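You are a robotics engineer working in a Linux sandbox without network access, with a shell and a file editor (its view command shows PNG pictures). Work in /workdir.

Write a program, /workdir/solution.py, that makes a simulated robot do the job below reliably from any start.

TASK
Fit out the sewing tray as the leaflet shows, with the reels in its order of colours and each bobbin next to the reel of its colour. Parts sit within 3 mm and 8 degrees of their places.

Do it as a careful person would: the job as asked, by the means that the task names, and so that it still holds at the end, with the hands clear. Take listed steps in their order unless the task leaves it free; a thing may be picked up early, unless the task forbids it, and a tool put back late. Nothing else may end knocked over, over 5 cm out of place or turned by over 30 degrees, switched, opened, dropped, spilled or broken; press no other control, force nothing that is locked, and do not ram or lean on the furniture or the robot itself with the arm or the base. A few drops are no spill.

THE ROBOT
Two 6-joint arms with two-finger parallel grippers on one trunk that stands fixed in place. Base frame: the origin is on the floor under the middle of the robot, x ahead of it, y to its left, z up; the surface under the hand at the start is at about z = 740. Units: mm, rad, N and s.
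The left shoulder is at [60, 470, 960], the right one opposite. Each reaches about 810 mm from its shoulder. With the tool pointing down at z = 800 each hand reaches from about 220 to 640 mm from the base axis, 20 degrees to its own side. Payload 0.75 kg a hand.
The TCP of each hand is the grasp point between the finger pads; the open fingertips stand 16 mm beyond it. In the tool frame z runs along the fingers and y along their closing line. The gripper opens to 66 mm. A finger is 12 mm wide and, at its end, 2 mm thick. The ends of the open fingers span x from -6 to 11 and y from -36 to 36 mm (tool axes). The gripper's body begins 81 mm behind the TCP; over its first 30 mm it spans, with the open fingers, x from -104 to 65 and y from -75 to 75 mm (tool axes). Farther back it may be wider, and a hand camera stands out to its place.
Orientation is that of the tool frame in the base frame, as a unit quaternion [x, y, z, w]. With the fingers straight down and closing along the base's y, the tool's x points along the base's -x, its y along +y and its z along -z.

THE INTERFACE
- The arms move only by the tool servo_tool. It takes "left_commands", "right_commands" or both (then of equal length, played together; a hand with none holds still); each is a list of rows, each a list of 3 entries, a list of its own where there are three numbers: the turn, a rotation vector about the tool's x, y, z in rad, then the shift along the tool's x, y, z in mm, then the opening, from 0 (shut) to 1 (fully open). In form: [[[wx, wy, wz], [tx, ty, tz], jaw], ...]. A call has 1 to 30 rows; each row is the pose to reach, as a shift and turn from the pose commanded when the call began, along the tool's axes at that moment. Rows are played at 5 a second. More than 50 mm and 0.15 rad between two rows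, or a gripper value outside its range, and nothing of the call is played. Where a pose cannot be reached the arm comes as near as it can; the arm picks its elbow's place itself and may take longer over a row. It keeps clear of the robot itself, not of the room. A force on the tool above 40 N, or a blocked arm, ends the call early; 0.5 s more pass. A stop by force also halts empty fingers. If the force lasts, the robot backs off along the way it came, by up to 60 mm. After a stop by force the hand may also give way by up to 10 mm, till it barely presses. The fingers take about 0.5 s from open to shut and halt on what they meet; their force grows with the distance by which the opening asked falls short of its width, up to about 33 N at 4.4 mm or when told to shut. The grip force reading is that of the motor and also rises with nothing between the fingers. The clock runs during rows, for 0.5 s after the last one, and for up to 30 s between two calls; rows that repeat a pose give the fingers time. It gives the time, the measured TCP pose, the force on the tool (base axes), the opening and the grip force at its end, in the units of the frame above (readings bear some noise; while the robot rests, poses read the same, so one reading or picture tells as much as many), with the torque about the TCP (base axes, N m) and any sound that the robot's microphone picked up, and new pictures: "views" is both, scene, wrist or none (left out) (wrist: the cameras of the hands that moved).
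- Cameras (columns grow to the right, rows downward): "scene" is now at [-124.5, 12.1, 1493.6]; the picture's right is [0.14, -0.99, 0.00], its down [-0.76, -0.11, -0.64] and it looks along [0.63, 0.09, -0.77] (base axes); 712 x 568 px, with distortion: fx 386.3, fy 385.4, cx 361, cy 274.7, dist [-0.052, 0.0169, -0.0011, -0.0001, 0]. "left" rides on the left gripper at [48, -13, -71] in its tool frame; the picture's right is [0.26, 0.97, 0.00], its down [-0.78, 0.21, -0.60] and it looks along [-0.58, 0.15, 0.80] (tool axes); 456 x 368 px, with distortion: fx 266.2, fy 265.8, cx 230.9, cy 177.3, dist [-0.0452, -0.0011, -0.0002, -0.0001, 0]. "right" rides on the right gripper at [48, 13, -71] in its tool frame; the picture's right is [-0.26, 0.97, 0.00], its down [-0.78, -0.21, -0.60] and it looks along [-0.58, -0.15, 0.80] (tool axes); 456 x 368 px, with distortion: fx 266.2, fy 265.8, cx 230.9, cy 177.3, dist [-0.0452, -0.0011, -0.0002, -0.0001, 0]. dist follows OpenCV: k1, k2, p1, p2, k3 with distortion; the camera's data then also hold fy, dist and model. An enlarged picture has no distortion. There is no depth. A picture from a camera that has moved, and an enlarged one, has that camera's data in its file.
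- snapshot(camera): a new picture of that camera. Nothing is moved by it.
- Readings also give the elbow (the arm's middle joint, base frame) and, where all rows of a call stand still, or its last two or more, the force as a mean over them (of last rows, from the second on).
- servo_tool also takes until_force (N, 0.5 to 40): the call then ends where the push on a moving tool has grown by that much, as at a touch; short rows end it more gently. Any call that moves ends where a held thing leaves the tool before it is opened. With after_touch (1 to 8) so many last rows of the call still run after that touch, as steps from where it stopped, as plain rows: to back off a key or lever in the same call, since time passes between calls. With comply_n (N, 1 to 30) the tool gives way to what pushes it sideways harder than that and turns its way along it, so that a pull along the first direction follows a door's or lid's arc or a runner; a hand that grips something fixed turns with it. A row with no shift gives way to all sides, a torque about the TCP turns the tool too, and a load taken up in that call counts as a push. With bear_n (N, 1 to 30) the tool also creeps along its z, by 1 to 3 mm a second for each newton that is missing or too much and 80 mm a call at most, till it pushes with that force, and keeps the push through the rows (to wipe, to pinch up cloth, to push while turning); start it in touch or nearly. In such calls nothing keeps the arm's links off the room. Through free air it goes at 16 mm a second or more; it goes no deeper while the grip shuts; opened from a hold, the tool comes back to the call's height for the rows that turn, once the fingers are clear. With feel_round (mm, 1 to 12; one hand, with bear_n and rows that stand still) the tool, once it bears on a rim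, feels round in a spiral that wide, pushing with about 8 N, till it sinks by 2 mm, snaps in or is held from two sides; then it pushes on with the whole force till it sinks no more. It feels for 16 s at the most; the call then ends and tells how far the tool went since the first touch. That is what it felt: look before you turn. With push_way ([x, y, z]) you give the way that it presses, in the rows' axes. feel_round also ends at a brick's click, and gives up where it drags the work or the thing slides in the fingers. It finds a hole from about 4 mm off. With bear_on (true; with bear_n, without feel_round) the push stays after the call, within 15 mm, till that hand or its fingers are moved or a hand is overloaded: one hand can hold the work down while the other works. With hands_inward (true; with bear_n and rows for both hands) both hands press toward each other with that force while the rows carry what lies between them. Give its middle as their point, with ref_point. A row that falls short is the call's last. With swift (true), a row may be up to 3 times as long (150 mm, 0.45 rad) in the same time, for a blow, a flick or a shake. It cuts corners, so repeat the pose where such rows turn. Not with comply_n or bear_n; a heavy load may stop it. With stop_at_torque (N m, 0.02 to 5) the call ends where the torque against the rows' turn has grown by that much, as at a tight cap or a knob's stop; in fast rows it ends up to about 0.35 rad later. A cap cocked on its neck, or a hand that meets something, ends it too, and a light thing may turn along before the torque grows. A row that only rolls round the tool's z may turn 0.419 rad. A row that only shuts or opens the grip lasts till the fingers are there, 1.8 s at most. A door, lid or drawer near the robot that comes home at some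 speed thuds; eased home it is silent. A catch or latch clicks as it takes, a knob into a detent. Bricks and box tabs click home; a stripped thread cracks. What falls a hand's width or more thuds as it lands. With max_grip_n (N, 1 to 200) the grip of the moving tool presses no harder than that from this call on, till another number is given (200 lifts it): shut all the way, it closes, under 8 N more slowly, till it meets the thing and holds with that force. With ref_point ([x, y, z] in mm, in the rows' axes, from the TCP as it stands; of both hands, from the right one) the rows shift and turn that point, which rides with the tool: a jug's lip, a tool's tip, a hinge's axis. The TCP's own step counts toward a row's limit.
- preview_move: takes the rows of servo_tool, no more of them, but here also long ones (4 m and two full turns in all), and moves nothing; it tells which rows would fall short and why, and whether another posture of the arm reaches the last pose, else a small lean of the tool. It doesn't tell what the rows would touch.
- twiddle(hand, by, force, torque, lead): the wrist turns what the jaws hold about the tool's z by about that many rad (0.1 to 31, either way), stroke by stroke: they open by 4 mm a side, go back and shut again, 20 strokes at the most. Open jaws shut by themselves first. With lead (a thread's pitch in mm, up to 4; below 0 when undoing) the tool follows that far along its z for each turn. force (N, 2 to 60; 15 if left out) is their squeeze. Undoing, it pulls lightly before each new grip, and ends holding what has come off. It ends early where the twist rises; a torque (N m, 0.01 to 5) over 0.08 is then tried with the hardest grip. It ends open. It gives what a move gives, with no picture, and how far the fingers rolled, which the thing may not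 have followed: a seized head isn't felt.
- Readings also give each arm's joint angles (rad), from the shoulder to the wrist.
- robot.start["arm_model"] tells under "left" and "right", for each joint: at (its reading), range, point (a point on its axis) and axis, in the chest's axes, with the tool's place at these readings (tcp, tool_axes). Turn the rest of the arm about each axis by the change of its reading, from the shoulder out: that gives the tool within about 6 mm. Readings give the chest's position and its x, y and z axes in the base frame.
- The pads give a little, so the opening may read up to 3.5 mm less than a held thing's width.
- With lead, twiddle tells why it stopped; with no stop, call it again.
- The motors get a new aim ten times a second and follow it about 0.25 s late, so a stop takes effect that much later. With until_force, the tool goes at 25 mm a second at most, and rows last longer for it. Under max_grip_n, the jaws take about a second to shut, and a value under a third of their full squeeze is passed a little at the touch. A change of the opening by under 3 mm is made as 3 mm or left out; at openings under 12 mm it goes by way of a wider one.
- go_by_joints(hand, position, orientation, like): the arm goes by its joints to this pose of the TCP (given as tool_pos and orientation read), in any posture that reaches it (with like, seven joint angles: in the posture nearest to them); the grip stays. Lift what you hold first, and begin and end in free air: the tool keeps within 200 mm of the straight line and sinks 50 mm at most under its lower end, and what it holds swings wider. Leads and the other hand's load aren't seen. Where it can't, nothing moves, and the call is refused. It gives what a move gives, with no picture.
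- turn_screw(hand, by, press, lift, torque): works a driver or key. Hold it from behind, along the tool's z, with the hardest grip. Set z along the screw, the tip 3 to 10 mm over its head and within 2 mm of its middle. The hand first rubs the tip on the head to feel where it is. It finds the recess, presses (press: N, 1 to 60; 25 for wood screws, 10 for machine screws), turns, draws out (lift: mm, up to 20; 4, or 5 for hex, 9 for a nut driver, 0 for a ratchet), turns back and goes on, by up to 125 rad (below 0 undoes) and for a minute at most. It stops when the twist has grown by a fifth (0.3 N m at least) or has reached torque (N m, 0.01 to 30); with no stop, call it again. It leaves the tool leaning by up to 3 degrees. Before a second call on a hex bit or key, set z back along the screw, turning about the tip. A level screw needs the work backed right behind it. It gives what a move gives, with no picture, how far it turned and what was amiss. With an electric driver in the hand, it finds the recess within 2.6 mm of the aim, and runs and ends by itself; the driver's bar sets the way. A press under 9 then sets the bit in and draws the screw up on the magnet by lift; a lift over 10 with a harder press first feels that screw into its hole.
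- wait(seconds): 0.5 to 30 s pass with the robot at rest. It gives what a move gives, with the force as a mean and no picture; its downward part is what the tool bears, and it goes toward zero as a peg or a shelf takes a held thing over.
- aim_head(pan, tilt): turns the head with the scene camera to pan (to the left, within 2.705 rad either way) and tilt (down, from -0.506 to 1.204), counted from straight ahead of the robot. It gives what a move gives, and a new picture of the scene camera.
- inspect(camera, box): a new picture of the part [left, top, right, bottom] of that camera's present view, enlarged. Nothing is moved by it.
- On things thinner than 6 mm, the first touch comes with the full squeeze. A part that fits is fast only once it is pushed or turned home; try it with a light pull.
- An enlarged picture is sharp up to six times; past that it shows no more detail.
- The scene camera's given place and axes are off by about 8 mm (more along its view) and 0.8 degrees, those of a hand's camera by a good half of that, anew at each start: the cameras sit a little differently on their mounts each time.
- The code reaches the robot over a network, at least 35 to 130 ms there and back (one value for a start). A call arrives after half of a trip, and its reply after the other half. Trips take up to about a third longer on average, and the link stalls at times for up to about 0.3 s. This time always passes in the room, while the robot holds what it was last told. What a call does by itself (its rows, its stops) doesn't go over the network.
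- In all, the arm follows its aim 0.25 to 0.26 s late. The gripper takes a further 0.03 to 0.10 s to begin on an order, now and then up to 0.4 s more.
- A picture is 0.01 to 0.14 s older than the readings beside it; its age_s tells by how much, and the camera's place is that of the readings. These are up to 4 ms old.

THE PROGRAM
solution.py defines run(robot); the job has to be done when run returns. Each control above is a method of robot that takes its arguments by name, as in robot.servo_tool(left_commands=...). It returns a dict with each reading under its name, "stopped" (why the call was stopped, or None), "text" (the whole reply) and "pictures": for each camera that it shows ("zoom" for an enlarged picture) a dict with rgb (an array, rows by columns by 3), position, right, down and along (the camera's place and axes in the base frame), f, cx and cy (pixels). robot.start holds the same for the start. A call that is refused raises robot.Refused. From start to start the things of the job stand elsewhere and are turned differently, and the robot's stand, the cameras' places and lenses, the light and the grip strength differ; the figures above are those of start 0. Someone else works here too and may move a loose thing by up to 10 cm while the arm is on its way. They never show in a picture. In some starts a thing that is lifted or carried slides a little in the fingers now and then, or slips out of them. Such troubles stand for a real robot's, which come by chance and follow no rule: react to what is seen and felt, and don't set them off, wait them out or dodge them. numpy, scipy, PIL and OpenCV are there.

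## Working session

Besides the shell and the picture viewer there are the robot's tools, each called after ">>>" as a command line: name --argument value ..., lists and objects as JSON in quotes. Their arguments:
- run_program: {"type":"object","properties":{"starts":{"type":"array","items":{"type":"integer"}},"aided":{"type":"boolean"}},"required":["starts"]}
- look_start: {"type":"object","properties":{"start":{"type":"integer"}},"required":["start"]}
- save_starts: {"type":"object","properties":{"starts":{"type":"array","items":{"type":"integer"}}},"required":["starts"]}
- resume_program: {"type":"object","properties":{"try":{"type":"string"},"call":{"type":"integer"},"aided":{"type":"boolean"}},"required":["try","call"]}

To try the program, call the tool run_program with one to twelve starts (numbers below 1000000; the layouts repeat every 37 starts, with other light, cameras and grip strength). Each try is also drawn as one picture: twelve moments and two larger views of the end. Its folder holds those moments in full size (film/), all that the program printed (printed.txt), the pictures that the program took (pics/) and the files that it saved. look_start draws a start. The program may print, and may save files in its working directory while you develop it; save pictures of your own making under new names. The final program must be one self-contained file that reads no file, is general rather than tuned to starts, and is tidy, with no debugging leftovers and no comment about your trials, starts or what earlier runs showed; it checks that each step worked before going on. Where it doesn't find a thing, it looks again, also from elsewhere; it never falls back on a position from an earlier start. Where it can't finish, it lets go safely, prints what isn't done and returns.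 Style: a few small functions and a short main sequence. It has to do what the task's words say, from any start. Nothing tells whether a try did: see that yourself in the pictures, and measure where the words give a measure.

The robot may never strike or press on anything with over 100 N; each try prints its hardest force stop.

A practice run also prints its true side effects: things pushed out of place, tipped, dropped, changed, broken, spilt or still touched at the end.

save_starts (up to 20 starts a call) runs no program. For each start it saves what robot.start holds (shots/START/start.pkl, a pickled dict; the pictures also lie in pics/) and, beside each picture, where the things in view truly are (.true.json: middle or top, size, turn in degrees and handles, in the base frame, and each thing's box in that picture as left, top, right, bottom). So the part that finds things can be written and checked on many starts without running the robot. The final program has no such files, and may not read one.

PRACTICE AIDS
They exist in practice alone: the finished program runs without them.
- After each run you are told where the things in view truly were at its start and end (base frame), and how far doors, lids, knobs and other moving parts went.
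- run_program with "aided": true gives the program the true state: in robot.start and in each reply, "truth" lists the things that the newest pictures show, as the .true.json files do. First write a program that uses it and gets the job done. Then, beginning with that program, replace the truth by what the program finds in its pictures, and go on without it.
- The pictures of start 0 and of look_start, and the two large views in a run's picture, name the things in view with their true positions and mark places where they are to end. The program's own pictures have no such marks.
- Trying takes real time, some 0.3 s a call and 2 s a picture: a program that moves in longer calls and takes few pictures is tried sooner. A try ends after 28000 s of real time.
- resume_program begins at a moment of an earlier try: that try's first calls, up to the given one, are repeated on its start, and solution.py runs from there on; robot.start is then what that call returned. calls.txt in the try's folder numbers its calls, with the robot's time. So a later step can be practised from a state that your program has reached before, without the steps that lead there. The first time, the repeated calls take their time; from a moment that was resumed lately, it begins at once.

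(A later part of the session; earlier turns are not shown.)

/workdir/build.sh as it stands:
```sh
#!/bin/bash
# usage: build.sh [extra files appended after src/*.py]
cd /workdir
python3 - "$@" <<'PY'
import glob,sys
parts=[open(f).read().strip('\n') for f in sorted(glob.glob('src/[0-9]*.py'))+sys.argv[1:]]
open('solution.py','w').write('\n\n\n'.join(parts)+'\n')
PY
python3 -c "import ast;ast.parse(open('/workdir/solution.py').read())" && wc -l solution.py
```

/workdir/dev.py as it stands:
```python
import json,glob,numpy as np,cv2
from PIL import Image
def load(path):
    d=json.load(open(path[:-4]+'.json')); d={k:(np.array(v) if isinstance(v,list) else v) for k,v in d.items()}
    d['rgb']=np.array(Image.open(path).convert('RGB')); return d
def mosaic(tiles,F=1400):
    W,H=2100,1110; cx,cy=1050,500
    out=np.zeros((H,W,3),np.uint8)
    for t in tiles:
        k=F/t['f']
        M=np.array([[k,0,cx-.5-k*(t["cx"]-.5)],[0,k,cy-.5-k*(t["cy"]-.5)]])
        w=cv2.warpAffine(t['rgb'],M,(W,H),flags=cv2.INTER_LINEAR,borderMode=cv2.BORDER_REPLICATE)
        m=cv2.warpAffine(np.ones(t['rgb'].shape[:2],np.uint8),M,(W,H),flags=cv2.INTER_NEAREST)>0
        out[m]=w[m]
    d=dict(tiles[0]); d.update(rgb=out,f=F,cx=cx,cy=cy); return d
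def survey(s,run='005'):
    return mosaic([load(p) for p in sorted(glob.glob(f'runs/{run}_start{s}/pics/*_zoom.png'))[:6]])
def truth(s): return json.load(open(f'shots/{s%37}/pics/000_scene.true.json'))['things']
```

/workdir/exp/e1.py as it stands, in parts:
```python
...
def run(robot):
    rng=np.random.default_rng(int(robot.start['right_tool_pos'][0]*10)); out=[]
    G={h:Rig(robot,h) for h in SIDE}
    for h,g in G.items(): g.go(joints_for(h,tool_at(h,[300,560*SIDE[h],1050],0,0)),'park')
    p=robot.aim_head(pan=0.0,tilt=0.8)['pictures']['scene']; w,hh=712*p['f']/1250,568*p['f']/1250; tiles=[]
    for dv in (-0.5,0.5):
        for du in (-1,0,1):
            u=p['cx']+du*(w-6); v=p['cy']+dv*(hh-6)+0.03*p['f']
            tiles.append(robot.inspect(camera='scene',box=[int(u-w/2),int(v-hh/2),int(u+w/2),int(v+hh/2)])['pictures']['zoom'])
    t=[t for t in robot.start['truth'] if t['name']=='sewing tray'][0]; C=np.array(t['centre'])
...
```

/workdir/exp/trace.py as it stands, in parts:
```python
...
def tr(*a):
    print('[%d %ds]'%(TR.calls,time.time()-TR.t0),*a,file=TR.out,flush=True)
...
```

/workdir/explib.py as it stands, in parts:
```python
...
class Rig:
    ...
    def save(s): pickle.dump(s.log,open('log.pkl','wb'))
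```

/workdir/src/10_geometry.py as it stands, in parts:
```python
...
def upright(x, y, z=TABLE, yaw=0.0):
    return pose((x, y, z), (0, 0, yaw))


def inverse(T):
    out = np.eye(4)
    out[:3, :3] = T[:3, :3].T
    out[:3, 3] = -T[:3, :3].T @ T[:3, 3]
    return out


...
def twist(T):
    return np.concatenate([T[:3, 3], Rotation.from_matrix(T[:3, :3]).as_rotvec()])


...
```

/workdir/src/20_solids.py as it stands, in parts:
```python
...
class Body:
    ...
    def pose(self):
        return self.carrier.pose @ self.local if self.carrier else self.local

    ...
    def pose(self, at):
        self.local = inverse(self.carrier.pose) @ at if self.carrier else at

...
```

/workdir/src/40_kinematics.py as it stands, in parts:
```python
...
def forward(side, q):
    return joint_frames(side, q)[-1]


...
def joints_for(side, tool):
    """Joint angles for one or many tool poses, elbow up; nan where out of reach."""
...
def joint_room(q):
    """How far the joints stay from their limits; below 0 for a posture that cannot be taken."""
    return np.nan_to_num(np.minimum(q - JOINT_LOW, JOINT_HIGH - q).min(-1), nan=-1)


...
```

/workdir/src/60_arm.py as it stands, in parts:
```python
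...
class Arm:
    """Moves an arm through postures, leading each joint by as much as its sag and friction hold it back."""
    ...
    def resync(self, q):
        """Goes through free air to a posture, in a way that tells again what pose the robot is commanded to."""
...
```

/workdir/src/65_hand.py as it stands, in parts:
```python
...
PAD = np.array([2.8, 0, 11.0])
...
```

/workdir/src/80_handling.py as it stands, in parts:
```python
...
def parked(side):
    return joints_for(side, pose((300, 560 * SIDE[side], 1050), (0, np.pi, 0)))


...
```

View /workdir/runs/014_start1/film.png

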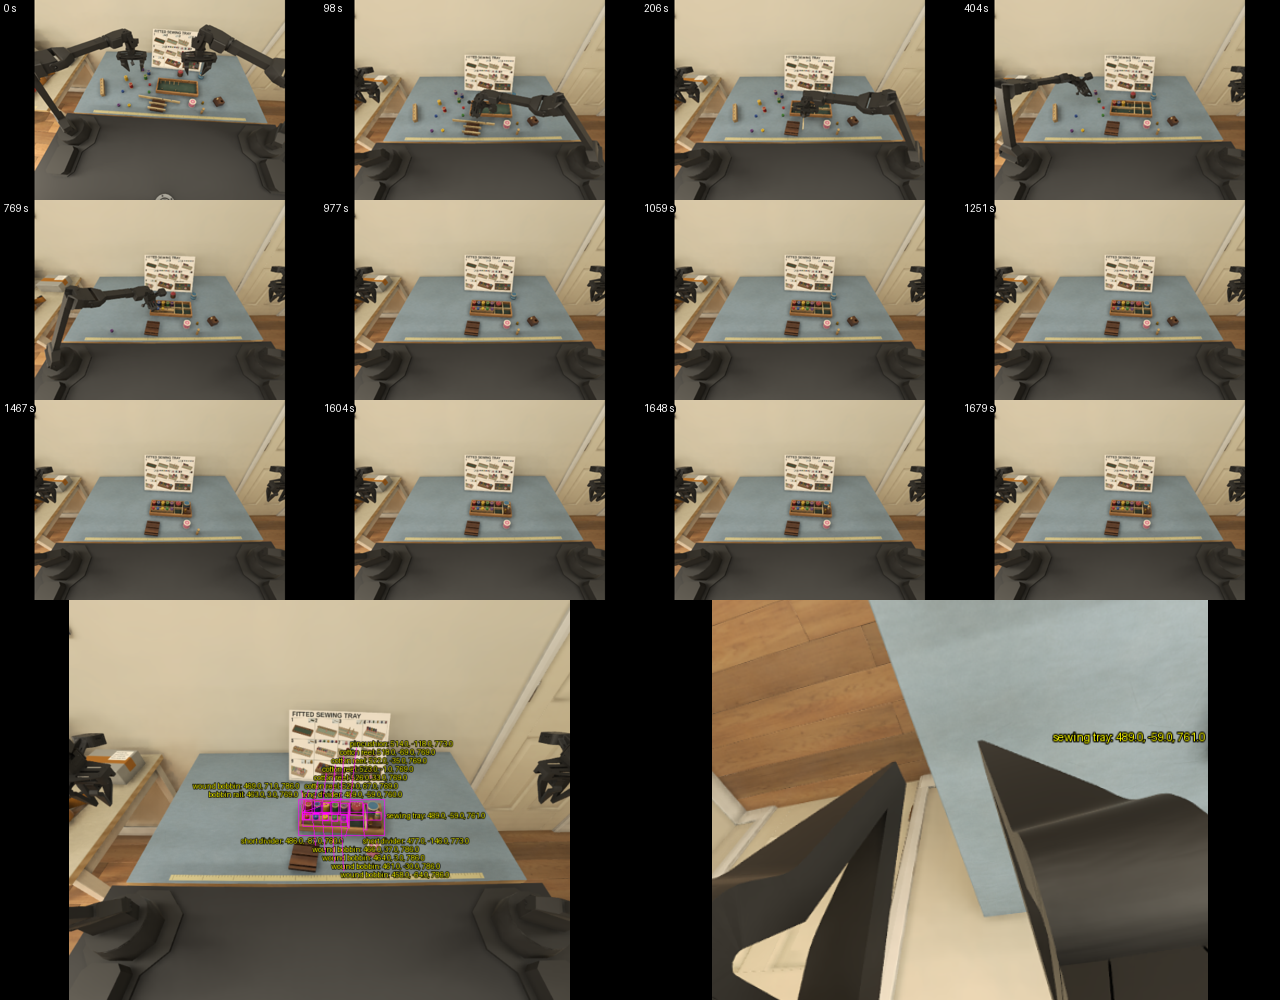

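```bash
cd /workdir && cat > tr.sh <<'E'
#!/bin/bash
# tr.sh RUN from to : trace lines between call numbers (compact)
awk -v a=$2 -v b=$3 '{n=substr($1,2)+0; if (substr($1,1,1)=="[" && n>=a && n<=b) {$2=""; print}}' /workdir/runs/$1/trace.txt | sed 's/ F \[.*\]//; s/0\.\([0-9][0-9]\)/.\1/g' | cut -c1-${4:-130}
E
chmod +x tr.sh; ./tr.sh 014_start1 88 126 | grep -v "look\|held"; ./tr.sh 014_start1 112 126 200| grep "look\|held\|UPD"; ./tr.sh 014_start1 480 495 260; ./tr.sh 014_start1 618 621
```

```text
[95  LAND short divider h 73.6 err 0.5 0.5 73.1 | -9 -7 -7 w 3.8
[96  reach 1 miss 1.1 0.9 0.2 1.0 | -1 2 4 run-in 0 w 3.8
[97  LAND short divider h 39.2 err -0.8 -0.0 39.1 | 1 1 -5 w 3.8
[98  reach 1 miss 0.8 -0.6 -0.2 -0.3 | 3 -1 3 run-in 0 w 3.8
[100  LAND short divider h 22.3 err 0.1 -0.2 22.1 | -3 -2 -4 w 4.1
[102  LAND short divider h 21.9 err 0.0 -0.4 21.8 | -2 -2 -2 w 3.8
[104  LAND short divider h 21.7 err -0.2 -0.6 21.5 | -4 3 -2 w 3.8
[105  reach 1 miss 0.5 -0.3 -0.2 0.2 | 6 3 2 run-in 0 w 3.8
[107  LAND short divider h 19.9 err 1.5 1.0 19.7 | 3 -4 -1 w 4.1
[109  LAND short divider h 23.5 err 0.4 0.0 14.7 | -1 -144 3 w 4.1
[111  LAND short divider h 24.6 err -1.3 -0.2 14.8 | -7 -162 -8 w 4.1
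[113  LAND short divider h 23.8 err -0.7 -0.6 14.4 | -10 -155 -5 w 4.1
[117  TROUBLE it is not where it should be
[117  RELEASED short divider -0.0 0.0 -0.0 | 0 -0 0 True
[126  survey 43
[126  UPDATE lond:.87 shod:.94 shod:.49 redr:.87 blur:.80 yelr:.66 grer:.88 purr:.84 rair:.85 redb:.97 blub:.97 yelb:.95 greb:.97 
[126  PLAN red reel left tilt -10 cost 0.8 grip [ 0. 0. 34.48] from [47.57 282.23 740. ]
[113  look 40 r corr -0.5 0.7 -0.0 | 1 -1 2 trat:.82 lond:.97 shod:.94
[113  held .93 0.0 -0.0 0.0 | -0 -0 0
[115  look 41 r corr -0.1 -0.1 0.2 | -1 -0 -0 trat:.64 lond:.94 shod:.96 shod:.05
[117  look 42 r corr 0.2 0.3 -0.3 | 1 -1 1 trat:.80 lond:.82 shod:.94 shod:.01
[126  UPDATE lond:.87 shod:.94 shod:.49 redr:.87 blur:.80 yelr:.66 grer:.88 purr:.84 rair:.85 redb:.97 blub:.97 yelb:.95 greb:.97 purb:.96 pinp:.77 canc:.81 ribr:.90 blob:.92 thit:.82 neec:.88
[480  look 175 r corr -0.2 0.1 0.3 | 1 -1 0 trat:.44 lond:.74 shod:.85 shod:.11 purr:.83
[480  held .28 0.3 -0.2 -0.2 | 1 0 0
[480  LAND pincushion h 3.9 err 0.0 -0.0 3.8 | 1 -2 -0 w 44.0
[482  look 176 r corr 0.1 0.1 -0.2 | -0 0 0 trat:.42 lond:.73 shod:.86 shod:.13 purr:.82
[482  held .28 -0.1 -0.3 -0.3 | 0 0 0
[482  LAND pincushion h 1.4 err -0.2 0.2 1.3 | 2 -1 0 w 44.0
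[484  look 177 r corr -0.0 0.0 0.1 | 1 0 0 trat:.45 lond:.74 shod:.86 shod:.02 purr:.82 pinp:.24
[486  look 178 r corr 0.1 -0.1 0.0 | 0 -1 -2 trat:.47 lond:.63 shod:.91 shod:.17 grer:.95 purr:.90 rair:.41 purb:.86 pinp:.30 canc:.79 ribr:.78 thit:.71
[486  TROUBLE it is not where it should be
[486  RELEASED pincushion -0.2 0.2 -0.0 | -0 -0 -0 True
[495  survey 179
[495  UPDATE lond:.68 shod:.56 shod:.15 redr:.79 blur:.64 yelr:.53 grer:.67 purr:.66 rair:.40 redb:.74 blub:.46 yelb:.75 greb:.72 purb:.78 pinp:.20 canc:.82 ribr:.90 blob:.93 thit:.83 neec:.89
[495  moved tray 483.3 -66.9 740.0 | -0 0 -1630 -> 485.8 -68.5 740.0 | -0 0 -1646
[495  moved rack 317.8 64.5 740.0 | 0 -0 -1682 -> 322.4 66.0 740.0 | 0 -0 -1695
[495  moved short divider 478.1 -154.2 747.0 | 0 0 3082 -> 490.8 -159.4 740.0 | -0 -0 -41
[495  moved pincushion 509.6 -126.2 747.0 | 0 0 1511 -> 519.4 -129.9 740.0 | 0 0 -0
[495  PLAN short divider right tilt 0 cost 1.4 grip [-32. -0. 17.7] from [ 49.77 -159.38 740. ]
[618  look 206 r corr 0.4 0.4 0.0 | 0 -2 -0 trat:.75 lond:.91 shod:.59 canc:.76 ribr:.96 neec:.95
[619  reach 1 miss 1.1 0.3 1.0 -0.9 | 2 1 7 run-in 6 w 59.4
[620  look 207 r corr 0.4 0.3 -0.2 | 1 -0 -0 trat:.72 lond:.85 shod:.51 ribr:.93 neec:1.00
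[621  TROUBLE the fingers did not close on it
```

```bash
cd /workdir && export OMP_NUM_THREADS=1 && python3 lk.py 014_start1 34 37 40 178 r207 207; python3 - <<'E'
import pickle
L=pickle.load(open('/workdir/runs/014_start1/calls.pkl','rb'))
print([(i+1,L[i][2].get('right_width')) for i in range(617,622)])
E
```

```text
[(618, None), (619, 59.4), (620, None), (621, 41.0), (622, 49.1)]
```

View /workdir/v/a.png

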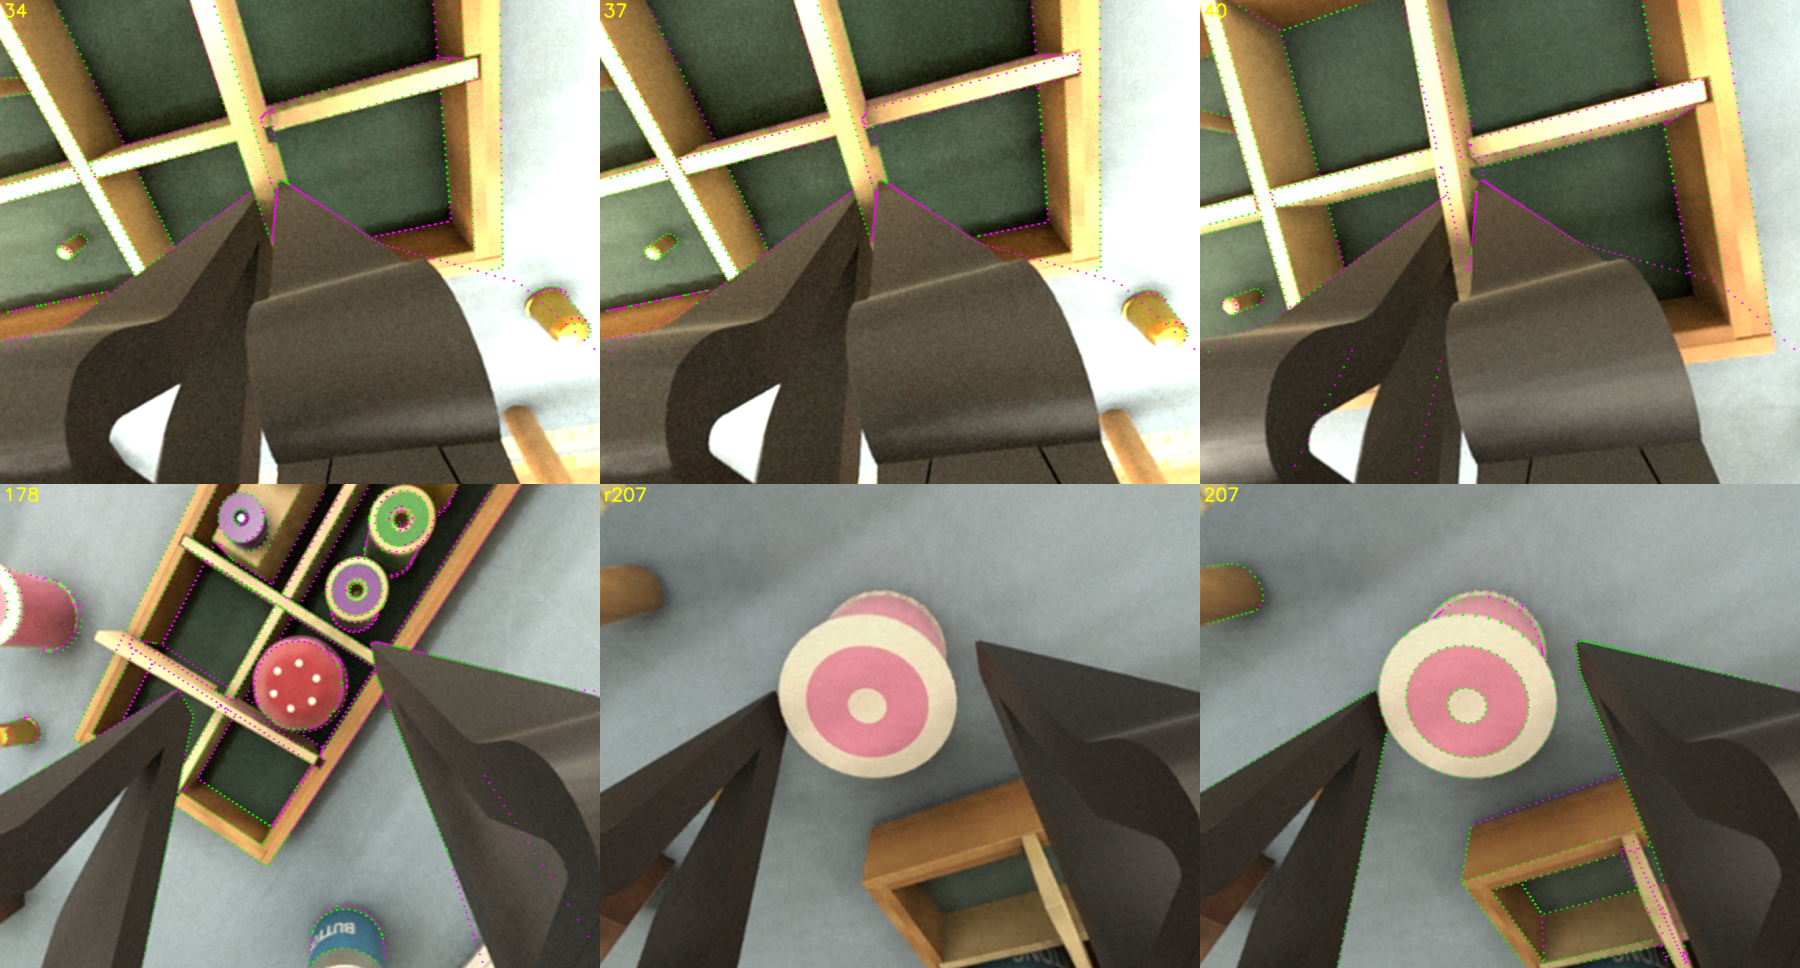

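```bash
cd /workdir && grep "PLAN\|TROUBLE\|moved\|SOUND\|STOPPED" runs/014_start3/trace.txt | grep -v "no grip" | sed 's/grip.*from//; s/ [0-9]*s\]/]/' | cut -c1-130 | head -80
```

```text
[29] PLAN long divider right tilt 35 cost 4.1  [440.48  14.13 745.  ] 
[58] PLAN short divider right tilt -20 cost 1.5  [400.94   7.37 745.  ] 
[90] PLAN short divider right tilt -10 cost 1.3  [362.11  -1.01 745.  ] 
[119] PLAN red reel left tilt -30 cost 1.3  [549.14 294.22 740.  ] 
[153] PLAN blue reel left tilt 45 cost 3.2  [617.18 146.56 740.  ] 
[180] PLAN yellow reel left tilt -35 cost 5.2  [724.18 253.46 740.  ] VIA [290.   0.]
[223] TROUBLE it is not where it should be
[232]    moved tray 596.6 -62.2 740.0 | 0 -0 -1490 -> 599.5 -58.9 740.0 | 0 -0 -1483 
[232]    moved yellow reel 304.9 0.7 740.0 | 0 -0 524 -> 0.0 0.0 0.0 | 0 0 0 LOST
[232] PLAN green reel left tilt -20 cost 4.0  [650.99 213.72 740.  ] VIA [290.   0.]
[249] TROUBLE the fingers did not close on it
[260] PLAN green reel left tilt -20 cost 4.0  [651.97 214.79 740.  ] VIA [290.   0.]
[277] TROUBLE the fingers did not close on it
[288]    moved purple reel 596.5 283.6 740.0 | -0 -0 0 -> 638.0 316.2 740.0 | 0 0 -0 
[288] PLAN green reel left tilt -20 cost 4.0  [651.91 215.22 740.  ] VIA [290.   0.]
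[304] TROUBLE it is not where it should be
[314] PLAN green reel left tilt -20 cost 4.0  [651.88 215.6  740.  ] VIA [290.   0.]
[324] TROUBLE it is not where it should be
[334] PLAN green reel left tilt -20 cost 4.0  [651.9  215.69 740.  ] VIA [290.   0.]
[344] TROUBLE it is not where it should be
[354] PLAN green reel left tilt -20 cost 4.0  [651.8  215.75 740.  ] VIA [290.   0.]
[357] TROUBLE it is not where it should be
[367] PLAN purple reel left tilt -10 cost 3.6  [637.63 316.05 740.  ] VIA [290.   0.]
[373] TROUBLE it is not where it should be
[383] PLAN purple reel left tilt -10 cost 3.6  [637.63 316.05 740.  ] VIA [290.   0.]
[387] STOPPED servo_tool stopped in row 4 (left hand): the force on the tool passed its limit at 43 N (the readings are from after
[387] TROUBLE the arm was stopped: stopped in row 4 (left hand): the force on the tool passed its limit at 43 N (the readings are 
[398] PLAN purple reel left tilt -10 cost 3.6  [637.74 315.82 740.  ] VIA [290.   0.]
[422] PLAN purple reel right tilt -35 cost 1.5  [290.69   0.63 740.  ] 
[457] PLAN rail left tilt -40 cost 1.9  [342.09 172.1  740.  ] 
[494] PLAN red bobbin left tilt -20 cost 2.3  [441.46 213.41 740.  ] 
[524] PLAN blue bobbin left tilt -25 cost 2.5  [430.55 383.   740.  ] 
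[554] PLAN yellow bobbin left tilt -30 cost 2.7  [574.41 203.24 740.  ] 
[589] PLAN green bobbin left tilt -40 cost 3.0  [543.15 141.92 740.  ] 
[619] PLAN purple bobbin left tilt 50 cost 4.9  [344.11 296.34 740.  ] 
[646] TROUBLE a pose is out of reach
[671]    moved tray 599.5 -58.8 740.0 | -0 -0 -1483 -> 605.3 -60.7 740.0 | -0 -0 -1482 
[671]    moved rack 395.5 7.7 740.0 | -0 0 -1415 -> 400.3 6.5 740.0 | -0 0 -1412 
[671] PLAN purple bobbin right tilt -35 cost 2.9  [320.8  180.99 740.  ] 
[697] PLAN pincushion right tilt -30 cost 1.2  [ 498.19 -304.6   740.  ] 
[723] TROUBLE it is not where it should be
[732] PLAN pincushion right tilt -30 cost 1.6  [ 641.24 -113.27  747.  ] 
[735] TROUBLE it is not where it should be
[744] PLAN pincushion right tilt -30 cost 1.6  [ 641.23 -113.27  747.  ] 
[747] TROUBLE it is not where it should be
[756] PLAN pincushion right tilt -30 cost 1.6  [ 641.23 -113.27  747.  ] 
[759] TROUBLE it is not where it should be
[768] PLAN pincushion right tilt -30 cost 1.6  [ 641.24 -113.28  747.  ] 
[771] TROUBLE it is not where it should be
[780] PLAN pincushion right tilt -30 cost 1.6  [ 641.24 -113.28  747.  ] 
[783] TROUBLE it is not where it should be
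[792] PLAN canister right tilt -20 cost 0.8  [ 375.89 -433.18  740.  ] 
[818] PLAN ribbon right tilt -10 cost 0.9  [ 474.06 -206.93  740.  ] 
[848] PLAN ribbon right tilt -20 cost 1.2  [ 582.95 -117.24  747.  ] 
[871] PLAN block right tilt 10 cost 4.6  [ 640.49 -290.25  740.  ] VIA [ 320. -180.]
[884] STOPPED servo_tool stopped in row 12 (right hand): the held thing left the tool; the commanded pose is now the measured one 
[884] TROUBLE the arm was stopped: stopped in row 12 (right hand): the held thing left the tool; the commanded pose is now the mea
[884] TROUBLE it slipped out of the fingers
[895]    moved rack 399.3 8.0 740.0 | -0 0 -1419 -> 400.3 6.6 740.0 | -0 0 -1412 
[895]    moved short divider 607.7 -88.0 747.0 | 0 -0 -3053 -> 0.0 0.0 0.0 | 0 0 0 LOST
[895]    moved short divider 613.0 -147.8 747.0 | 0 -0 -3053 -> 0.0 0.0 0.0 | 0 0 0 LOST
[895]    moved block 324.5 -176.9 822.5 | 6 8 -517 -> 0.0 0.0 0.0 | 0 0 0 LOST
```

```bash
cd /workdir && ./tr.sh 014_start3 183 249 150 | grep -v "held"; ./tr.sh 014_start3 872 884 150
```

```text
[184  look 63 l corr 0.0 -0.2 -0.4 | 0 -1 1 yelr:.77 grer:.87 purr:.90
[185  reach 1 miss 1.7 0.9 -1.4 0.4 | -2 0 -4 run-in 0 w 40.7
[186  look 64 l corr 0.0 -0.1 -0.2 | 0 0 0 yelr:.82 purr:.79
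[188  reach 2 miss 1.0 0.3 -0.4 -1.7 | 0 1 -3 run-in 0 w 40.7
[189  look 65 l corr 0.2 -0.0 -0.2 | 0 -0 0 yelr:.81
[191  look 66 l corr 0.0 -0.0 -0.0 | -0 0 -0 yelr:.81
[197  look 67 l corr -0.3 0.1 0.4 | -2 -1 2 racr:.91 rair:.86 thit:.90
[197  LAND yellow reel h 79.1 err -0.2 -3.0 79.0 | -3 8 9 w 25.4
[200  reach 3 miss 14.0 5.1 -2.5 23.6 | 22 31 -38 run-in 0 w 25.4
[201  look 68 l corr 0.0 -0.0 0.1 | -0 0 -0 racr:.98 rair:.74 thit:.83
[201  LAND yellow reel h 37.6 err 4.2 -5.6 37.2 | -20 -26 43 w 25.4
[204  reach 3 miss 22.7 8.6 -4.4 37.7 | 45 54 -63 run-in 0 w 25.4
[205  look 69 l corr -0.1 0.0 0.1 | 0 -1 0 racr:.93 rair:.66 thit:.83
[205  LAND yellow reel h 41.3 err 6.9 -9.0 40.7 | -28 -49 78 w 25.4
[208  reach 3 miss 24.6 11.3 -2.0 39.2 | 64 65 -62 run-in 0 w 25.4
[209  look 70 l corr 0.1 -0.0 0.1 | 0 -1 0 racr:.90 rair:.63 thit:.85
[209  LAND yellow reel h 43.0 err 11.1 -7.9 42.2 | -17 -64 88 w 25.4
[212  reach 3 miss 25.8 13.0 -1.1 38.9 | 77 68 -73 run-in 0 w 25.4
[213  look 71 l corr -0.1 -0.0 0.1 | -0 -1 0 racr:.89 rair:.62 thit:.85
[213  LAND yellow reel h 42.8 err 13.1 -7.8 41.9 | -15 -70 104 w 25.4
[215  look 72 l corr 0.1 0.1 -0.0 | 0 -0 0 racr:.90 rair:.59 thit:.85
[215  LAND yellow reel h 43.0 err 13.8 -6.3 42.1 | -3 -67 98 w 25.4
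[217  look 73 l corr 0.0 0.0 0.0 | 0 -0 0 racr:.90 rair:.63 thit:.85
[217  LAND yellow reel h 43.6 err 13.9 -4.9 42.6 | -3 -70 95 w 25.4
[219  look 74 l corr 0.0 0.0 -0.0 | 0 -0 0 racr:.89 rair:.54 thit:.85
[219  LAND yellow reel h 43.1 err 13.3 -6.8 42.2 | -4 -69 97 w 25.4
[221  look 75 l corr 0.0 0.0 -0.0 | 0 -0 -0 racr:.81 yelr:.03 rair:.51 thit:.83
[223  look 76 l corr -0.3 0.3 -0.0 | 0 -1 -1 racr:.82 yelr:.02 rair:.79
[223  TROUBLE it is not where it should be
[223  RELEASED yellow reel 13.3 -6.8 0.0 | 0 0 0 False
[232  survey 77
[232  UPDATE lond:.81 shod:.91 shod:.90 redr:.76 blur:.73 yelr:.05 grer:.87 purr:.87 rair:.92 redb:.97 blub:.97 yelb:.96 greb:.96 purb:.96 pinp:.76 ca
[232  moved tray 596.6 -62.2 740.0 | 0 -0 -1490 -> 599.5 -58.9 740.0 | 0 -0 -1483
[232  moved yellow reel 304.9 0.7 740.0 | 0 -0 524 -> 0.0 0.0 0.0 | 0 0 0 LOST
[232  PLAN green reel left tilt -20 cost 4.0 grip [-0. 0. 35.07] from [65.99 213.72 740. ] VIA [290. 0.]
[235  look 78 l corr -0.5 -0.7 0.6 | 6 -3 -8 redr:.77 grer:.88 purr:.92 yelb:.26 greb:.79
[238  reach 3 miss 49.7 -35.5 23.9 50.7 | 47 32 -95 run-in 0 w 40.6
[239  look 79 l corr 0.3 -0.5 -0.4 | 1 -2 2 trat:.54 grer:.97 purr:.95 blub:1.00 yelb:.44 greb:.86
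[241  reach 2 miss 48.3 -36.8 20.5 47.1 | 34 25 -81 run-in 0 w 40.6
[242  look 80 l corr 0.3 -0.0 -0.1 | 0 0 -0 trat:.49 grer:.97 purr:.91 greb:.93
[244  reach 2 miss 48.4 -39.9 18.2 40.9 | 24 17 -71 run-in 0 w 40.6
[245  look 81 l corr -0.0 0.2 -0.2 | 0 -0 0 trat:.28 grer:.96 purr:.96 yelb:.85 greb:.94
[247  reach 2 miss 47.9 -40.1 17.5 39.2 | 18 7 -60 run-in 0 w 40.6
[248  look 82 l corr -0.1 -0.0 0.0 | 0 -0 -0 trat:.22 grer:.99 purr:.99 yelb:.84 greb:.92
[249  TROUBLE the fingers did not close on it
[874  look 270 r corr 0.8 0.6 -0.2 | -1 0 -2 trat:.96 lond:1.00 canc:.64 blob:.98
[875  reach 1 miss 1.6 1.3 0.6 1.1 | 3 -3 -1 run-in 0 w 66.0
[876  look 271 r corr -0.1 -0.4 -0.3 | -0 -2 1 trat:.78 blob:.99
[877  reach 1 miss 1.0 -0.9 0.3 0.2 | 3 2 -1 run-in 0 w 66.0
[878  look 272 r corr 0.2 -0.2 -0.1 | -1 0 0 trat:.59 blob:.99
[880  look 273 r corr -0.0 -0.1 -0.1 | -0 -0 -0 blob:.98
[882  held .88 -0.1 -0.0 0.2 | 2 0 -0
[884  STOPPED servo_tool stopped in row 12 (right hand): the held thing left the tool; the commanded pose is now the measured one | clock: 1736.6 left
[884  TROUBLE the arm was stopped: stopped in row 12 (right hand): the held thing left the tool; the commanded pose is now the measured one
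[884  TROUBLE it slipped out of the fingers
```

```bash
cd /workdir && export OMP_NUM_THREADS=1 && python3 - <<'E'
from core import *
L=pickle.load(open('/workdir/runs/014_start3/calls.pkl','rb'))
import re
for i,(n,k,r) in enumerate(L,1):
    t=r['text']; extra=[l for l in t.split('\n') if not re.match(r'(clock|left_|right_|chest|head pan|(left|right) joints allow)',l) and l.strip()]
    if n in('servo_tool','go_by_joints') and extra and (i<260 or i>600): print(i,n,' / '.join(extra)[:330])
print(L[196][2]['truth'][0] if 'truth' in L[196][2] else L[196][2].keys())
for i in (196,198,200,204): print(i,L[i-1][2].get('left_joint angles'),L[i-1][2].get('left_tool_pos'),L[i-1][2].get('left_wrist_force'),L[i-1][2].get('left_elbow'))
E
```

```text
198 servo_tool left hand out of reach, approached as far as the arm can: row 7 (row 7: the arm would meet the robot's body; short by 7.0 mm and 0.017 rad)
199 servo_tool left hand out of reach, approached as far as the arm can: row 7 (row 7: the arm would meet the robot's body; short by 5.0 mm and 0.017 rad)
200 servo_tool left hand out of reach, approached as far as the arm can: row 9 (row 9: the arm would meet the robot's body; short by 6.0 mm and 0.017 rad)
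202 servo_tool left hand out of reach, approached as far as the arm can: row 7 (row 7: the arm would meet the robot's body; short by 6.0 mm and 0.017 rad)
203 servo_tool left hand out of reach, approached as far as the arm can: row 9 (row 9: the arm would meet the robot's body; short by 6.0 mm and 0.017 rad)
204 servo_tool left hand out of reach, approached as far as the arm can: row 9 (row 9: the arm would meet the robot's body; short by 6.0 mm and 0.017 rad)
206 servo_tool left hand out of reach, approached as far as the arm can: row 9 (row 9: the arm would meet the robot's body; short by 4.0 mm and 0.0 rad)
207 servo_tool left hand out of reach, approached as far as the arm can: row 9 (row 9: the arm would meet the robot's body; short by 3.0 mm and 0.0 rad)
208 servo_tool left hand out of reach, approached as far as the arm can: row 9 (row 9: the arm would meet the robot's body; short by 7.0 mm and 0.017 rad)
210 servo_tool left hand out of reach, approached as far as the arm can: row 9 (row 9: the arm would meet the robot's body; short by 5.0 mm and 0.017 rad)
211 servo_tool left hand out of reach, approached as far as the arm can: row 9 (row 9: the arm would meet the robot's body; short by 6.0 mm and 0.017 rad)
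212 servo_tool left hand out of reach, approached as far as the arm can: row 9 (row 9: the arm would meet the robot's body; short by 4.0 mm and 0.0 rad)
214 servo_tool left hand out of reach, approached as far as the arm can: row 7 (row 7: the arm would meet the robot's body; short by 9.0 mm and 0.0 rad)
602 servo_tool stops so far: 1, the hardest at 43 N
603 servo_tool stops so far: 1, the hardest at 43 N
605 servo_tool stops so far: 1, the hardest at 43 N
606 servo_tool stops so far: 1, the hardest at 43 N
607 servo_tool stops so far: 1, the hardest at 43 N
608 servo_tool stops so far: 1, the hardest at 43 N
610 servo_tool stops so far: 1, the hardest at 43 N
612 servo_tool stops so far: 1, the hardest at 43 N
614 servo_tool stops so far: 1, the hardest at 43 N
616 servo_tool stops so far: 1, the hardest at 43 N
618 servo_tool stops so far: 1, the hardest at 43 N
620 servo_tool stops so far: 1, the hardest at 43 N
621 servo_tool stops so far: 1, the hardest at 43 N
622 servo_tool stops so far: 1, the hardest at 43 N
624 servo_tool stops so far: 1, the hardest at 43 N
625 servo_tool stops so far: 1, the hardest at 43 N
627 servo_tool stops so far: 1, the hardest at 43 N
629 servo_tool stops so far: 1, the hardest at 43 N
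631 servo_tool stops so far: 1, the hardest at 43 N
633 servo_tool stops so far: 1, the hardest at 43 N
635 servo_tool stops so far: 1, the hardest at 43 N
636 servo_tool stops so far: 1, the hardest at 43 N
638 servo_tool stops so far: 1, the hardest at 43 N
639 servo_tool stops so far: 1, the hardest at 43 N
641 servo_tool stops so far: 1, the hardest at 43 N
642 servo_tool stops so far: 1, the hardest at 43 N
643 servo_tool stops so far: 1, the hardest at 43 N
645 servo_tool stops so far: 1, the hardest at 43 N
647 servo_tool stops so far: 1, the hardest at 43 N
649 servo_tool stops so far: 1, the hardest at 43 N
650 servo_tool stops so far: 1, the hardest at 43 N
652 servo_tool stops so far: 1, the hardest at 43 N
653 servo_tool stops so far: 1, the hardest at 43 N
655 servo_tool stops so far: 1, the hardest at 43 N
657 servo_tool stops so far: 1, the hardest at 43 N
659 servo_tool stops so far: 1, the hardest at 43 N
661 servo_tool stops so far: 1, the hardest at 43 N
663 servo_tool stops so far: 1, the hardest at 43 N
664 servo_tool stops so far: 1, the hardest at 43 N
672 servo_tool stops so far: 1, the hardest at 43 N
673 servo_tool stops so far: 1, the hardest at 43 N
675 servo_tool stops so far: 1, the hardest at 43 N
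677 servo_tool stops so far: 1, the hardest at 43 N
678 servo_tool stops so far: 1, the hardest at 43 N
680 servo_tool stops so far: 1, the hardest at 43 N
682 servo_tool stops so far: 1, the hardest at 43 N
684 servo_tool stops so far: 1, the hardest at 43 N
686 servo_tool stops so far: 1, the hardest at 43 N
688 servo_tool stops so far: 1, the hardest at 43 N
689 servo_tool stops so far: 1, the hardest at 43 N
690 servo_tool stops so far: 1, the hardest at 43 N
692 servo_tool stops so far: 1, the hardest at 43 N
694 servo_tool stops so far: 1, the hardest at 43 N
696 servo_tool stops so far: 1, the hardest at 43 N
698 servo_tool stops so far: 1, the hardest at 43 N
700 servo_tool stops so far: 1, the hardest at 43 N
702 servo_tool stops so far: 1, the hardest at 43 N
703 servo_tool stops so far: 1, the hardest at 43 N
705 servo_tool stops so far: 1, the hardest at 43 N
707 servo_tool stops so far: 1, the hardest at 43 N
709 servo_tool stops so far: 1, the hardest at 43 N
711 servo_tool stops so far: 1, the hardest at 43 N
712 servo_tool stops so far: 1, the hardest at 43 N
714 servo_tool stops so far: 1, the hardest at 43 N
716 servo_tool stops so far: 1, the hardest at 43 N
718 servo_tool stops so far: 1, the hardest at 43 N
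720 servo_tool stops so far: 1, the hardest at 43 N
722 servo_tool stops so far: 1, the hardest at 43 N
724 servo_tool stops so far: 1, the hardest at 43 N
725 servo_tool stops so far: 1, the hardest at 43 N
733 servo_tool stops so far: 1, the hardest at 43 N
734 servo_tool stops so far: 1, the hardest at 43 N
736 servo_tool stops so far: 1, the hardest at 43 N
737 servo_tool stops so far: 1, the hardest at 43 N
745 servo_tool stops so far: 1, the hardest at 43 N
746 servo_tool stops so far: 1, the hardest at 43 N
748 servo_tool stops so far: 1, the hardest at 43 N
749 servo_tool stops so far: 1, the hardest at 43 N
757 servo_tool stops so far: 1, the hardest at 43 N
758 servo_tool stops so far: 1, the hardest at 43 N
760 servo_tool stops so far: 1, the hardest at 43 N
761 servo_tool stops so far: 1, the hardest at 43 N
769 servo_tool stops so far: 1, the hardest at 43 N
770 servo_tool stops so far: 1, the hardest at 43 N
772 servo_tool stops so far: 1, the hardest at 43 N
773 servo_tool stops so far: 1, the hardest at 43 N
781 servo_tool stops so far: 1, the hardest at 43 N
782 servo_tool stops so far: 1, the hardest at 43 N
784 servo_tool stops so far: 1, the hardest at 43 N
785 servo_tool stops so far: 1, the hardest at 43 N
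793 servo_tool stops so far: 1, the hardest at 43 N
795 servo_tool stops so far: 1, the hardest at 43 N
796 servo_tool stops so far: 1, the hardest at 43 N
798 servo_tool stops so far: 1, the hardest at 43 N
800 servo_tool stops so far: 1, the hardest at 43 N
802 servo_tool stops so far: 1, the hardest at 43 N
804 servo_tool stops so far: 1, the hardest at 43 N
805 servo_tool stops so far: 1, the hardest at 43 N
807 servo_tool stops so far: 1, the hardest at 43 N
808 servo_tool stops so far: 1, the hardest at 43 N
810 servo_tool stops so far: 1, the hardest at 43 N
811 servo_tool stops so far: 1, the hardest at 43 N
813 servo_tool stops so far: 1, the hardest at 43 N
815 servo_tool stops so far: 1, the hardest at 43 N
817 servo_tool stops so far: 1, the hardest at 43 N
819 servo_tool stops so far: 1, the hardest at 43 N
821 servo_tool stops so far: 1, the hardest at 43 N
822 servo_tool stops so far: 1, the hardest at 43 N
824 servo_tool stops so far: 1, the hardest at 43 N
825 servo_tool stops so far: 1, the hardest at 43 N
827 servo_tool stops so far: 1, the hardest at 43 N
829 servo_tool stops so far: 1, the hardest at 43 N
831 servo_tool stops so far: 1, the hardest at 43 N
833 servo_tool stops so far: 1, the hardest at 43 N
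835 servo_tool stops so far: 1, the hardest at 43 N
836 servo_tool stops so far: 1, the hardest at 43 N
837 servo_tool stops so far: 1, the hardest at 43 N
839 servo_tool stops so far: 1, the hardest at 43 N
840 servo_tool stops so far: 1, the hardest at 43 N
841 servo_tool stops so far: 1, the hardest at 43 N
843 servo_tool stops so far: 1, the hardest at 43 N
845 servo_tool stops so far: 1, the hardest at 43 N
847 servo_tool stops so far: 1, the hardest at 43 N
849 servo_tool stops so far: 1, the hardest at 43 N
851 servo_tool stops so far: 1, the hardest at 43 N
853 servo_tool stops so far: 1, the hardest at 43 N
854 servo_tool stops so far: 1, the hardest at 43 N
856 servo_tool stops so far: 1, the hardest at 43 N
858 servo_tool stops so far: 1, the hardest at 43 N
860 servo_tool stops so far: 1, the hardest at 43 N
862 servo_tool stops so far: 1, the hardest at 43 N
864 servo_tool stops so far: 1, the hardest at 43 N
866 servo_tool stops so far: 1, the hardest at 43 N
868 servo_tool stops so far: 1, the hardest at 43 N
870 servo_tool stops so far: 1, the hardest at 43 N
872 servo_tool stops so far: 1, the hardest at 43 N
873 servo_tool stops so far: 1, the hardest at 43 N
875 servo_tool stops so far: 1, the hardest at 43 N
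877 servo_tool stops so far: 1, the hardest at 43 N
879 servo_tool stops so far: 1, the hardest at 43 N
881 servo_tool stops so far: 1, the hardest at 43 N
883 servo_tool stops so far: 1, the hardest at 43 N
884 servo_tool stops so far: 1, the hardest at 43 N / stopped in row 12 (right hand): the held thing left the tool; the commanded pose is now the measured one
885 servo_tool stops so far: 1, the hardest at 43 N
886 go_by_joints stops so far: 1, the hardest at 43 N
887 servo_tool stops so far: 1, the hardest at 43 N
888 servo_tool stops so far: 1, the hardest at 43 N
{'name': 'sewing tray', 'centre': [603.0, -59.0, 761.0], 'size': [308.0, 133.0, 42.0], 'yaw': -85.0, 'tilt': 0, 'foot_top_z': [740.0, 782.0]}
196 [1.325, 0.6, 0.0, 1.484, -0.665, 1.002, -1.342] [284.7, 1.9, 858.4] [1.6, -6.6, -2.0] [113.0, 257.9, 1174.1]
198 [1.335, 0.695, 0.0, 1.485, -0.738, 0.944, -1.21] [285.2, -1.8, 815.3] [0.3, -0.8, 2.4] [116.2, 239.1, 1151.9]
200 [1.332, 0.696, 0.0, 1.482, -0.742, 0.965, -1.215] [288.1, 2.1, 816.3] [1.4, -1.8, 4.6] [116.2, 239.0, 1151.9]
204 [1.335, 0.716, 0.0, 1.443, -0.749, 1.011, -1.196] [291.3, -0.0, 819.3] [0.1, -2.9, 4.3] [116.1, 235.1, 1147.1]
```

```bash
cd /workdir && export OMP_NUM_THREADS=1 && ls runs/014_start3 | grep survey.*jpg | tr '\n' ' '; python3 - <<'E'
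from core import *
L=pickle.load(open('/workdir/runs/014_start3/calls.pkl','rb'))
print([k for k in L[197][2]]); print(L[883][2]['text'][:1500].replace('\n',' | '))
for i in (879,881,883,884,885): r=L[i-1][2]; print(i,L[i-1][0],r.get('clock'),r.get('right_tool_pos'),r.get('right_width'),r.get('right_finger_force'))
import glob
f=sorted(glob.glob('runs/014_start3/survey*.jpg'))
im=cv2.imread([x for x in f if int(x[-7:-4])>273][0])[...,::-1]; print(im.shape)
Image.fromarray(im[150:1136,400:1900]).save('v/a.png')
E
```

```text
survey001.jpg survey077.jpg survey083.jpg survey089.jpg survey095.jpg survey099.jpg survey103.jpg survey105.jpg survey107.jpg survey109.jpg survey206.jpg survey228.jpg survey230.jpg survey232.jpg survey234.jpg survey236.jpg survey238.jpg survey274.jpg survey275.jpg survey276.jpg survey277.jpg survey278.jpg survey279.jpg survey280.jpg survey281.jpg survey282.jpg survey283.jpg survey284.jpg survey285.jpg survey286.jpg ['stopped', 'text', 'clock', 'left_tool_pos', 'left_orientation', 'left_wrist_force', 'left_ft_torque', 'left_width', 'left_finger_force', 'left_joint angles', 'left_elbow', 'left hand out of reach, approached as far as the arm can', 'right_tool_pos', 'right_orientation', 'right_wrist_force', 'right_ft_torque', 'right_width', 'right_finger_force', 'right_joint angles', 'right_elbow', "left joints allow a turn about the tool's z of", 'chest position', 'chest axes', 'head pan, tilt', 'truth']
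clock: 1736.6 | left_tool_pos: [297.3, 558.1, 1056.1] | left_orientation: [-0.003, 1.0, 0.002, 0.011] | left_wrist_force: [-0.1, 0.2, 0.3] | left_ft_torque: [0.0, -0.02, 0.01] | left_width: 33.8 | left_finger_force: 0.1 | left_joint angles: [-0.358, -0.363, 0.0, 1.955, 0.005, 1.531, -0.354] | left_elbow: [12.0, 452.0, 1261.8] | right_tool_pos: [322.9, -174.2, 865.5] | right_orientation: [0.276, 0.959, 0.001, 0.066] | right_wrist_force: [0.8, 1.3, 0.5] | right_ft_torque: [-0.02, -0.04, 0.0] | right_width: 0.0 | right_finger_force: 15.1 | right_joint angles: [0.906, 0.271, 0.0, 1.902, -0.15, 0.923, 1.552] | right_elbow: [144.9, -362.0, 1233.0] | right joints allow a turn about the tool's z of: [1.396, -4.538] | chest position: [-0.1, 0.0, 960.1] | chest axes: [[1.0, 0.0, 0.0], [0.0, 1.0, 0.0], [0.0, 0.0, 1.0]] | head pan, tilt: [0.0, 0.799] | stops so far: 1, the hardest at 43 N | stopped in row 12 (right hand): the held thing left the tool; the commanded pose is now the measured one
879 servo_tool 1725.8 [642.7, -290.4, 785.3] 52.6 20.6
881 servo_tool 1729.4 [644.0, -288.8, 864.8] 52.6 21.2
883 servo_tool 1733.0 [482.8, -178.8, 867.0] 52.6 21.2
884 servo_tool 1736.6 [322.9, -174.2, 865.5] 0.0 15.1
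885 servo_tool 1738.0 [323.6, -174.7, 865.7] 14.0 0.0
(1136, 2136, 3)
```

View /workdir/v/a.png

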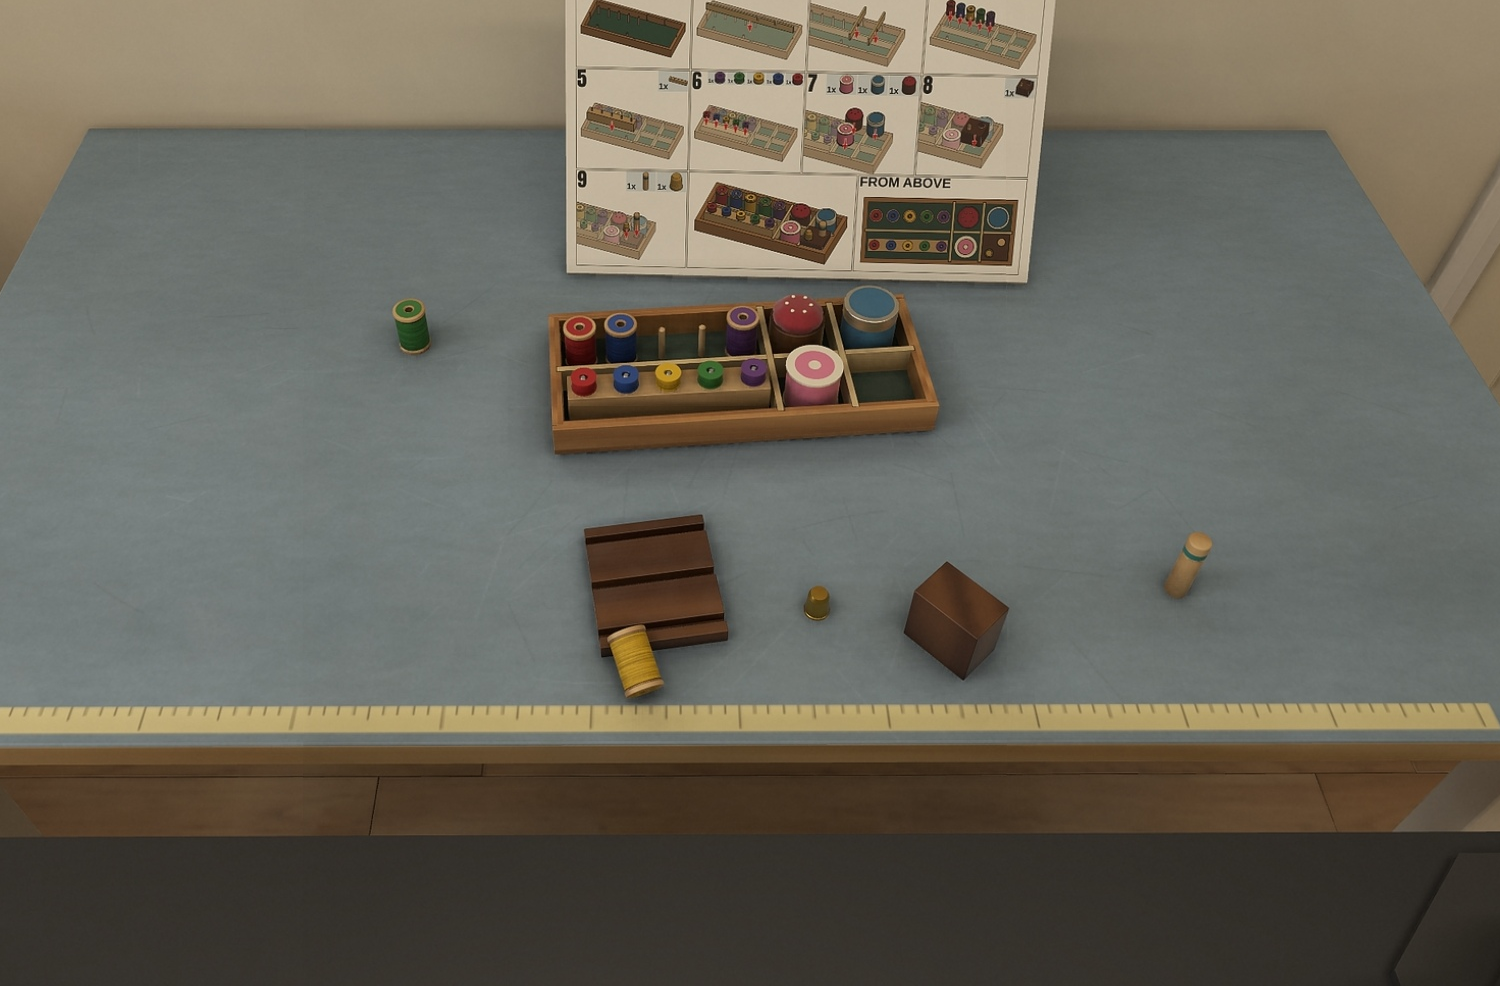

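```bash
cd /workdir
cat > exp/e5.py <<'E'
import pickle
def run(robot):
    out=[]; side='left'; a=Arm(robot,side); a.resync(parked(side)); A=forward(side,a.aim)
    def rows(Ts): return [[t[3:].tolist(),t[:3].tolist(),0.6] for t in (twist(inverse(A)@T) for T in Ts)]
    for y,z in ((60,755),(60,800),(60,850),(60,900),(250,755),(250,830),(450,755)):
        for az in (0,-0.8,-1.57,0.8):
            for tilt in (-40,-20,0,25,50):
                R=upright(0,0,0,az)@pose(turn=(0,np.pi-np.radians(tilt),0))
                if tilt<0: R=upright(0,0,0,np.pi)@R
                Ts=[pose((x,y,z))@R@pose(-PAD) for x in np.arange(400,167,-8.)]
                ok=joint_room(joints_for(side,np.array(Ts)))>0
                Ts=[T for T,o in zip(Ts,ok) if o]
                if len(Ts)<4: continue
                try: r=robot.preview_move(left_commands=rows(Ts)); out.append((y,z,az,tilt,Ts,r['text']))
                except robot.Refused as e: out.append((y,z,az,tilt,Ts,'REFUSED '+str(e)))
    pickle.dump(out,open('log.pkl','wb'))
E
./build.sh exp/e5.py
```

```text
1635 solution.py
```

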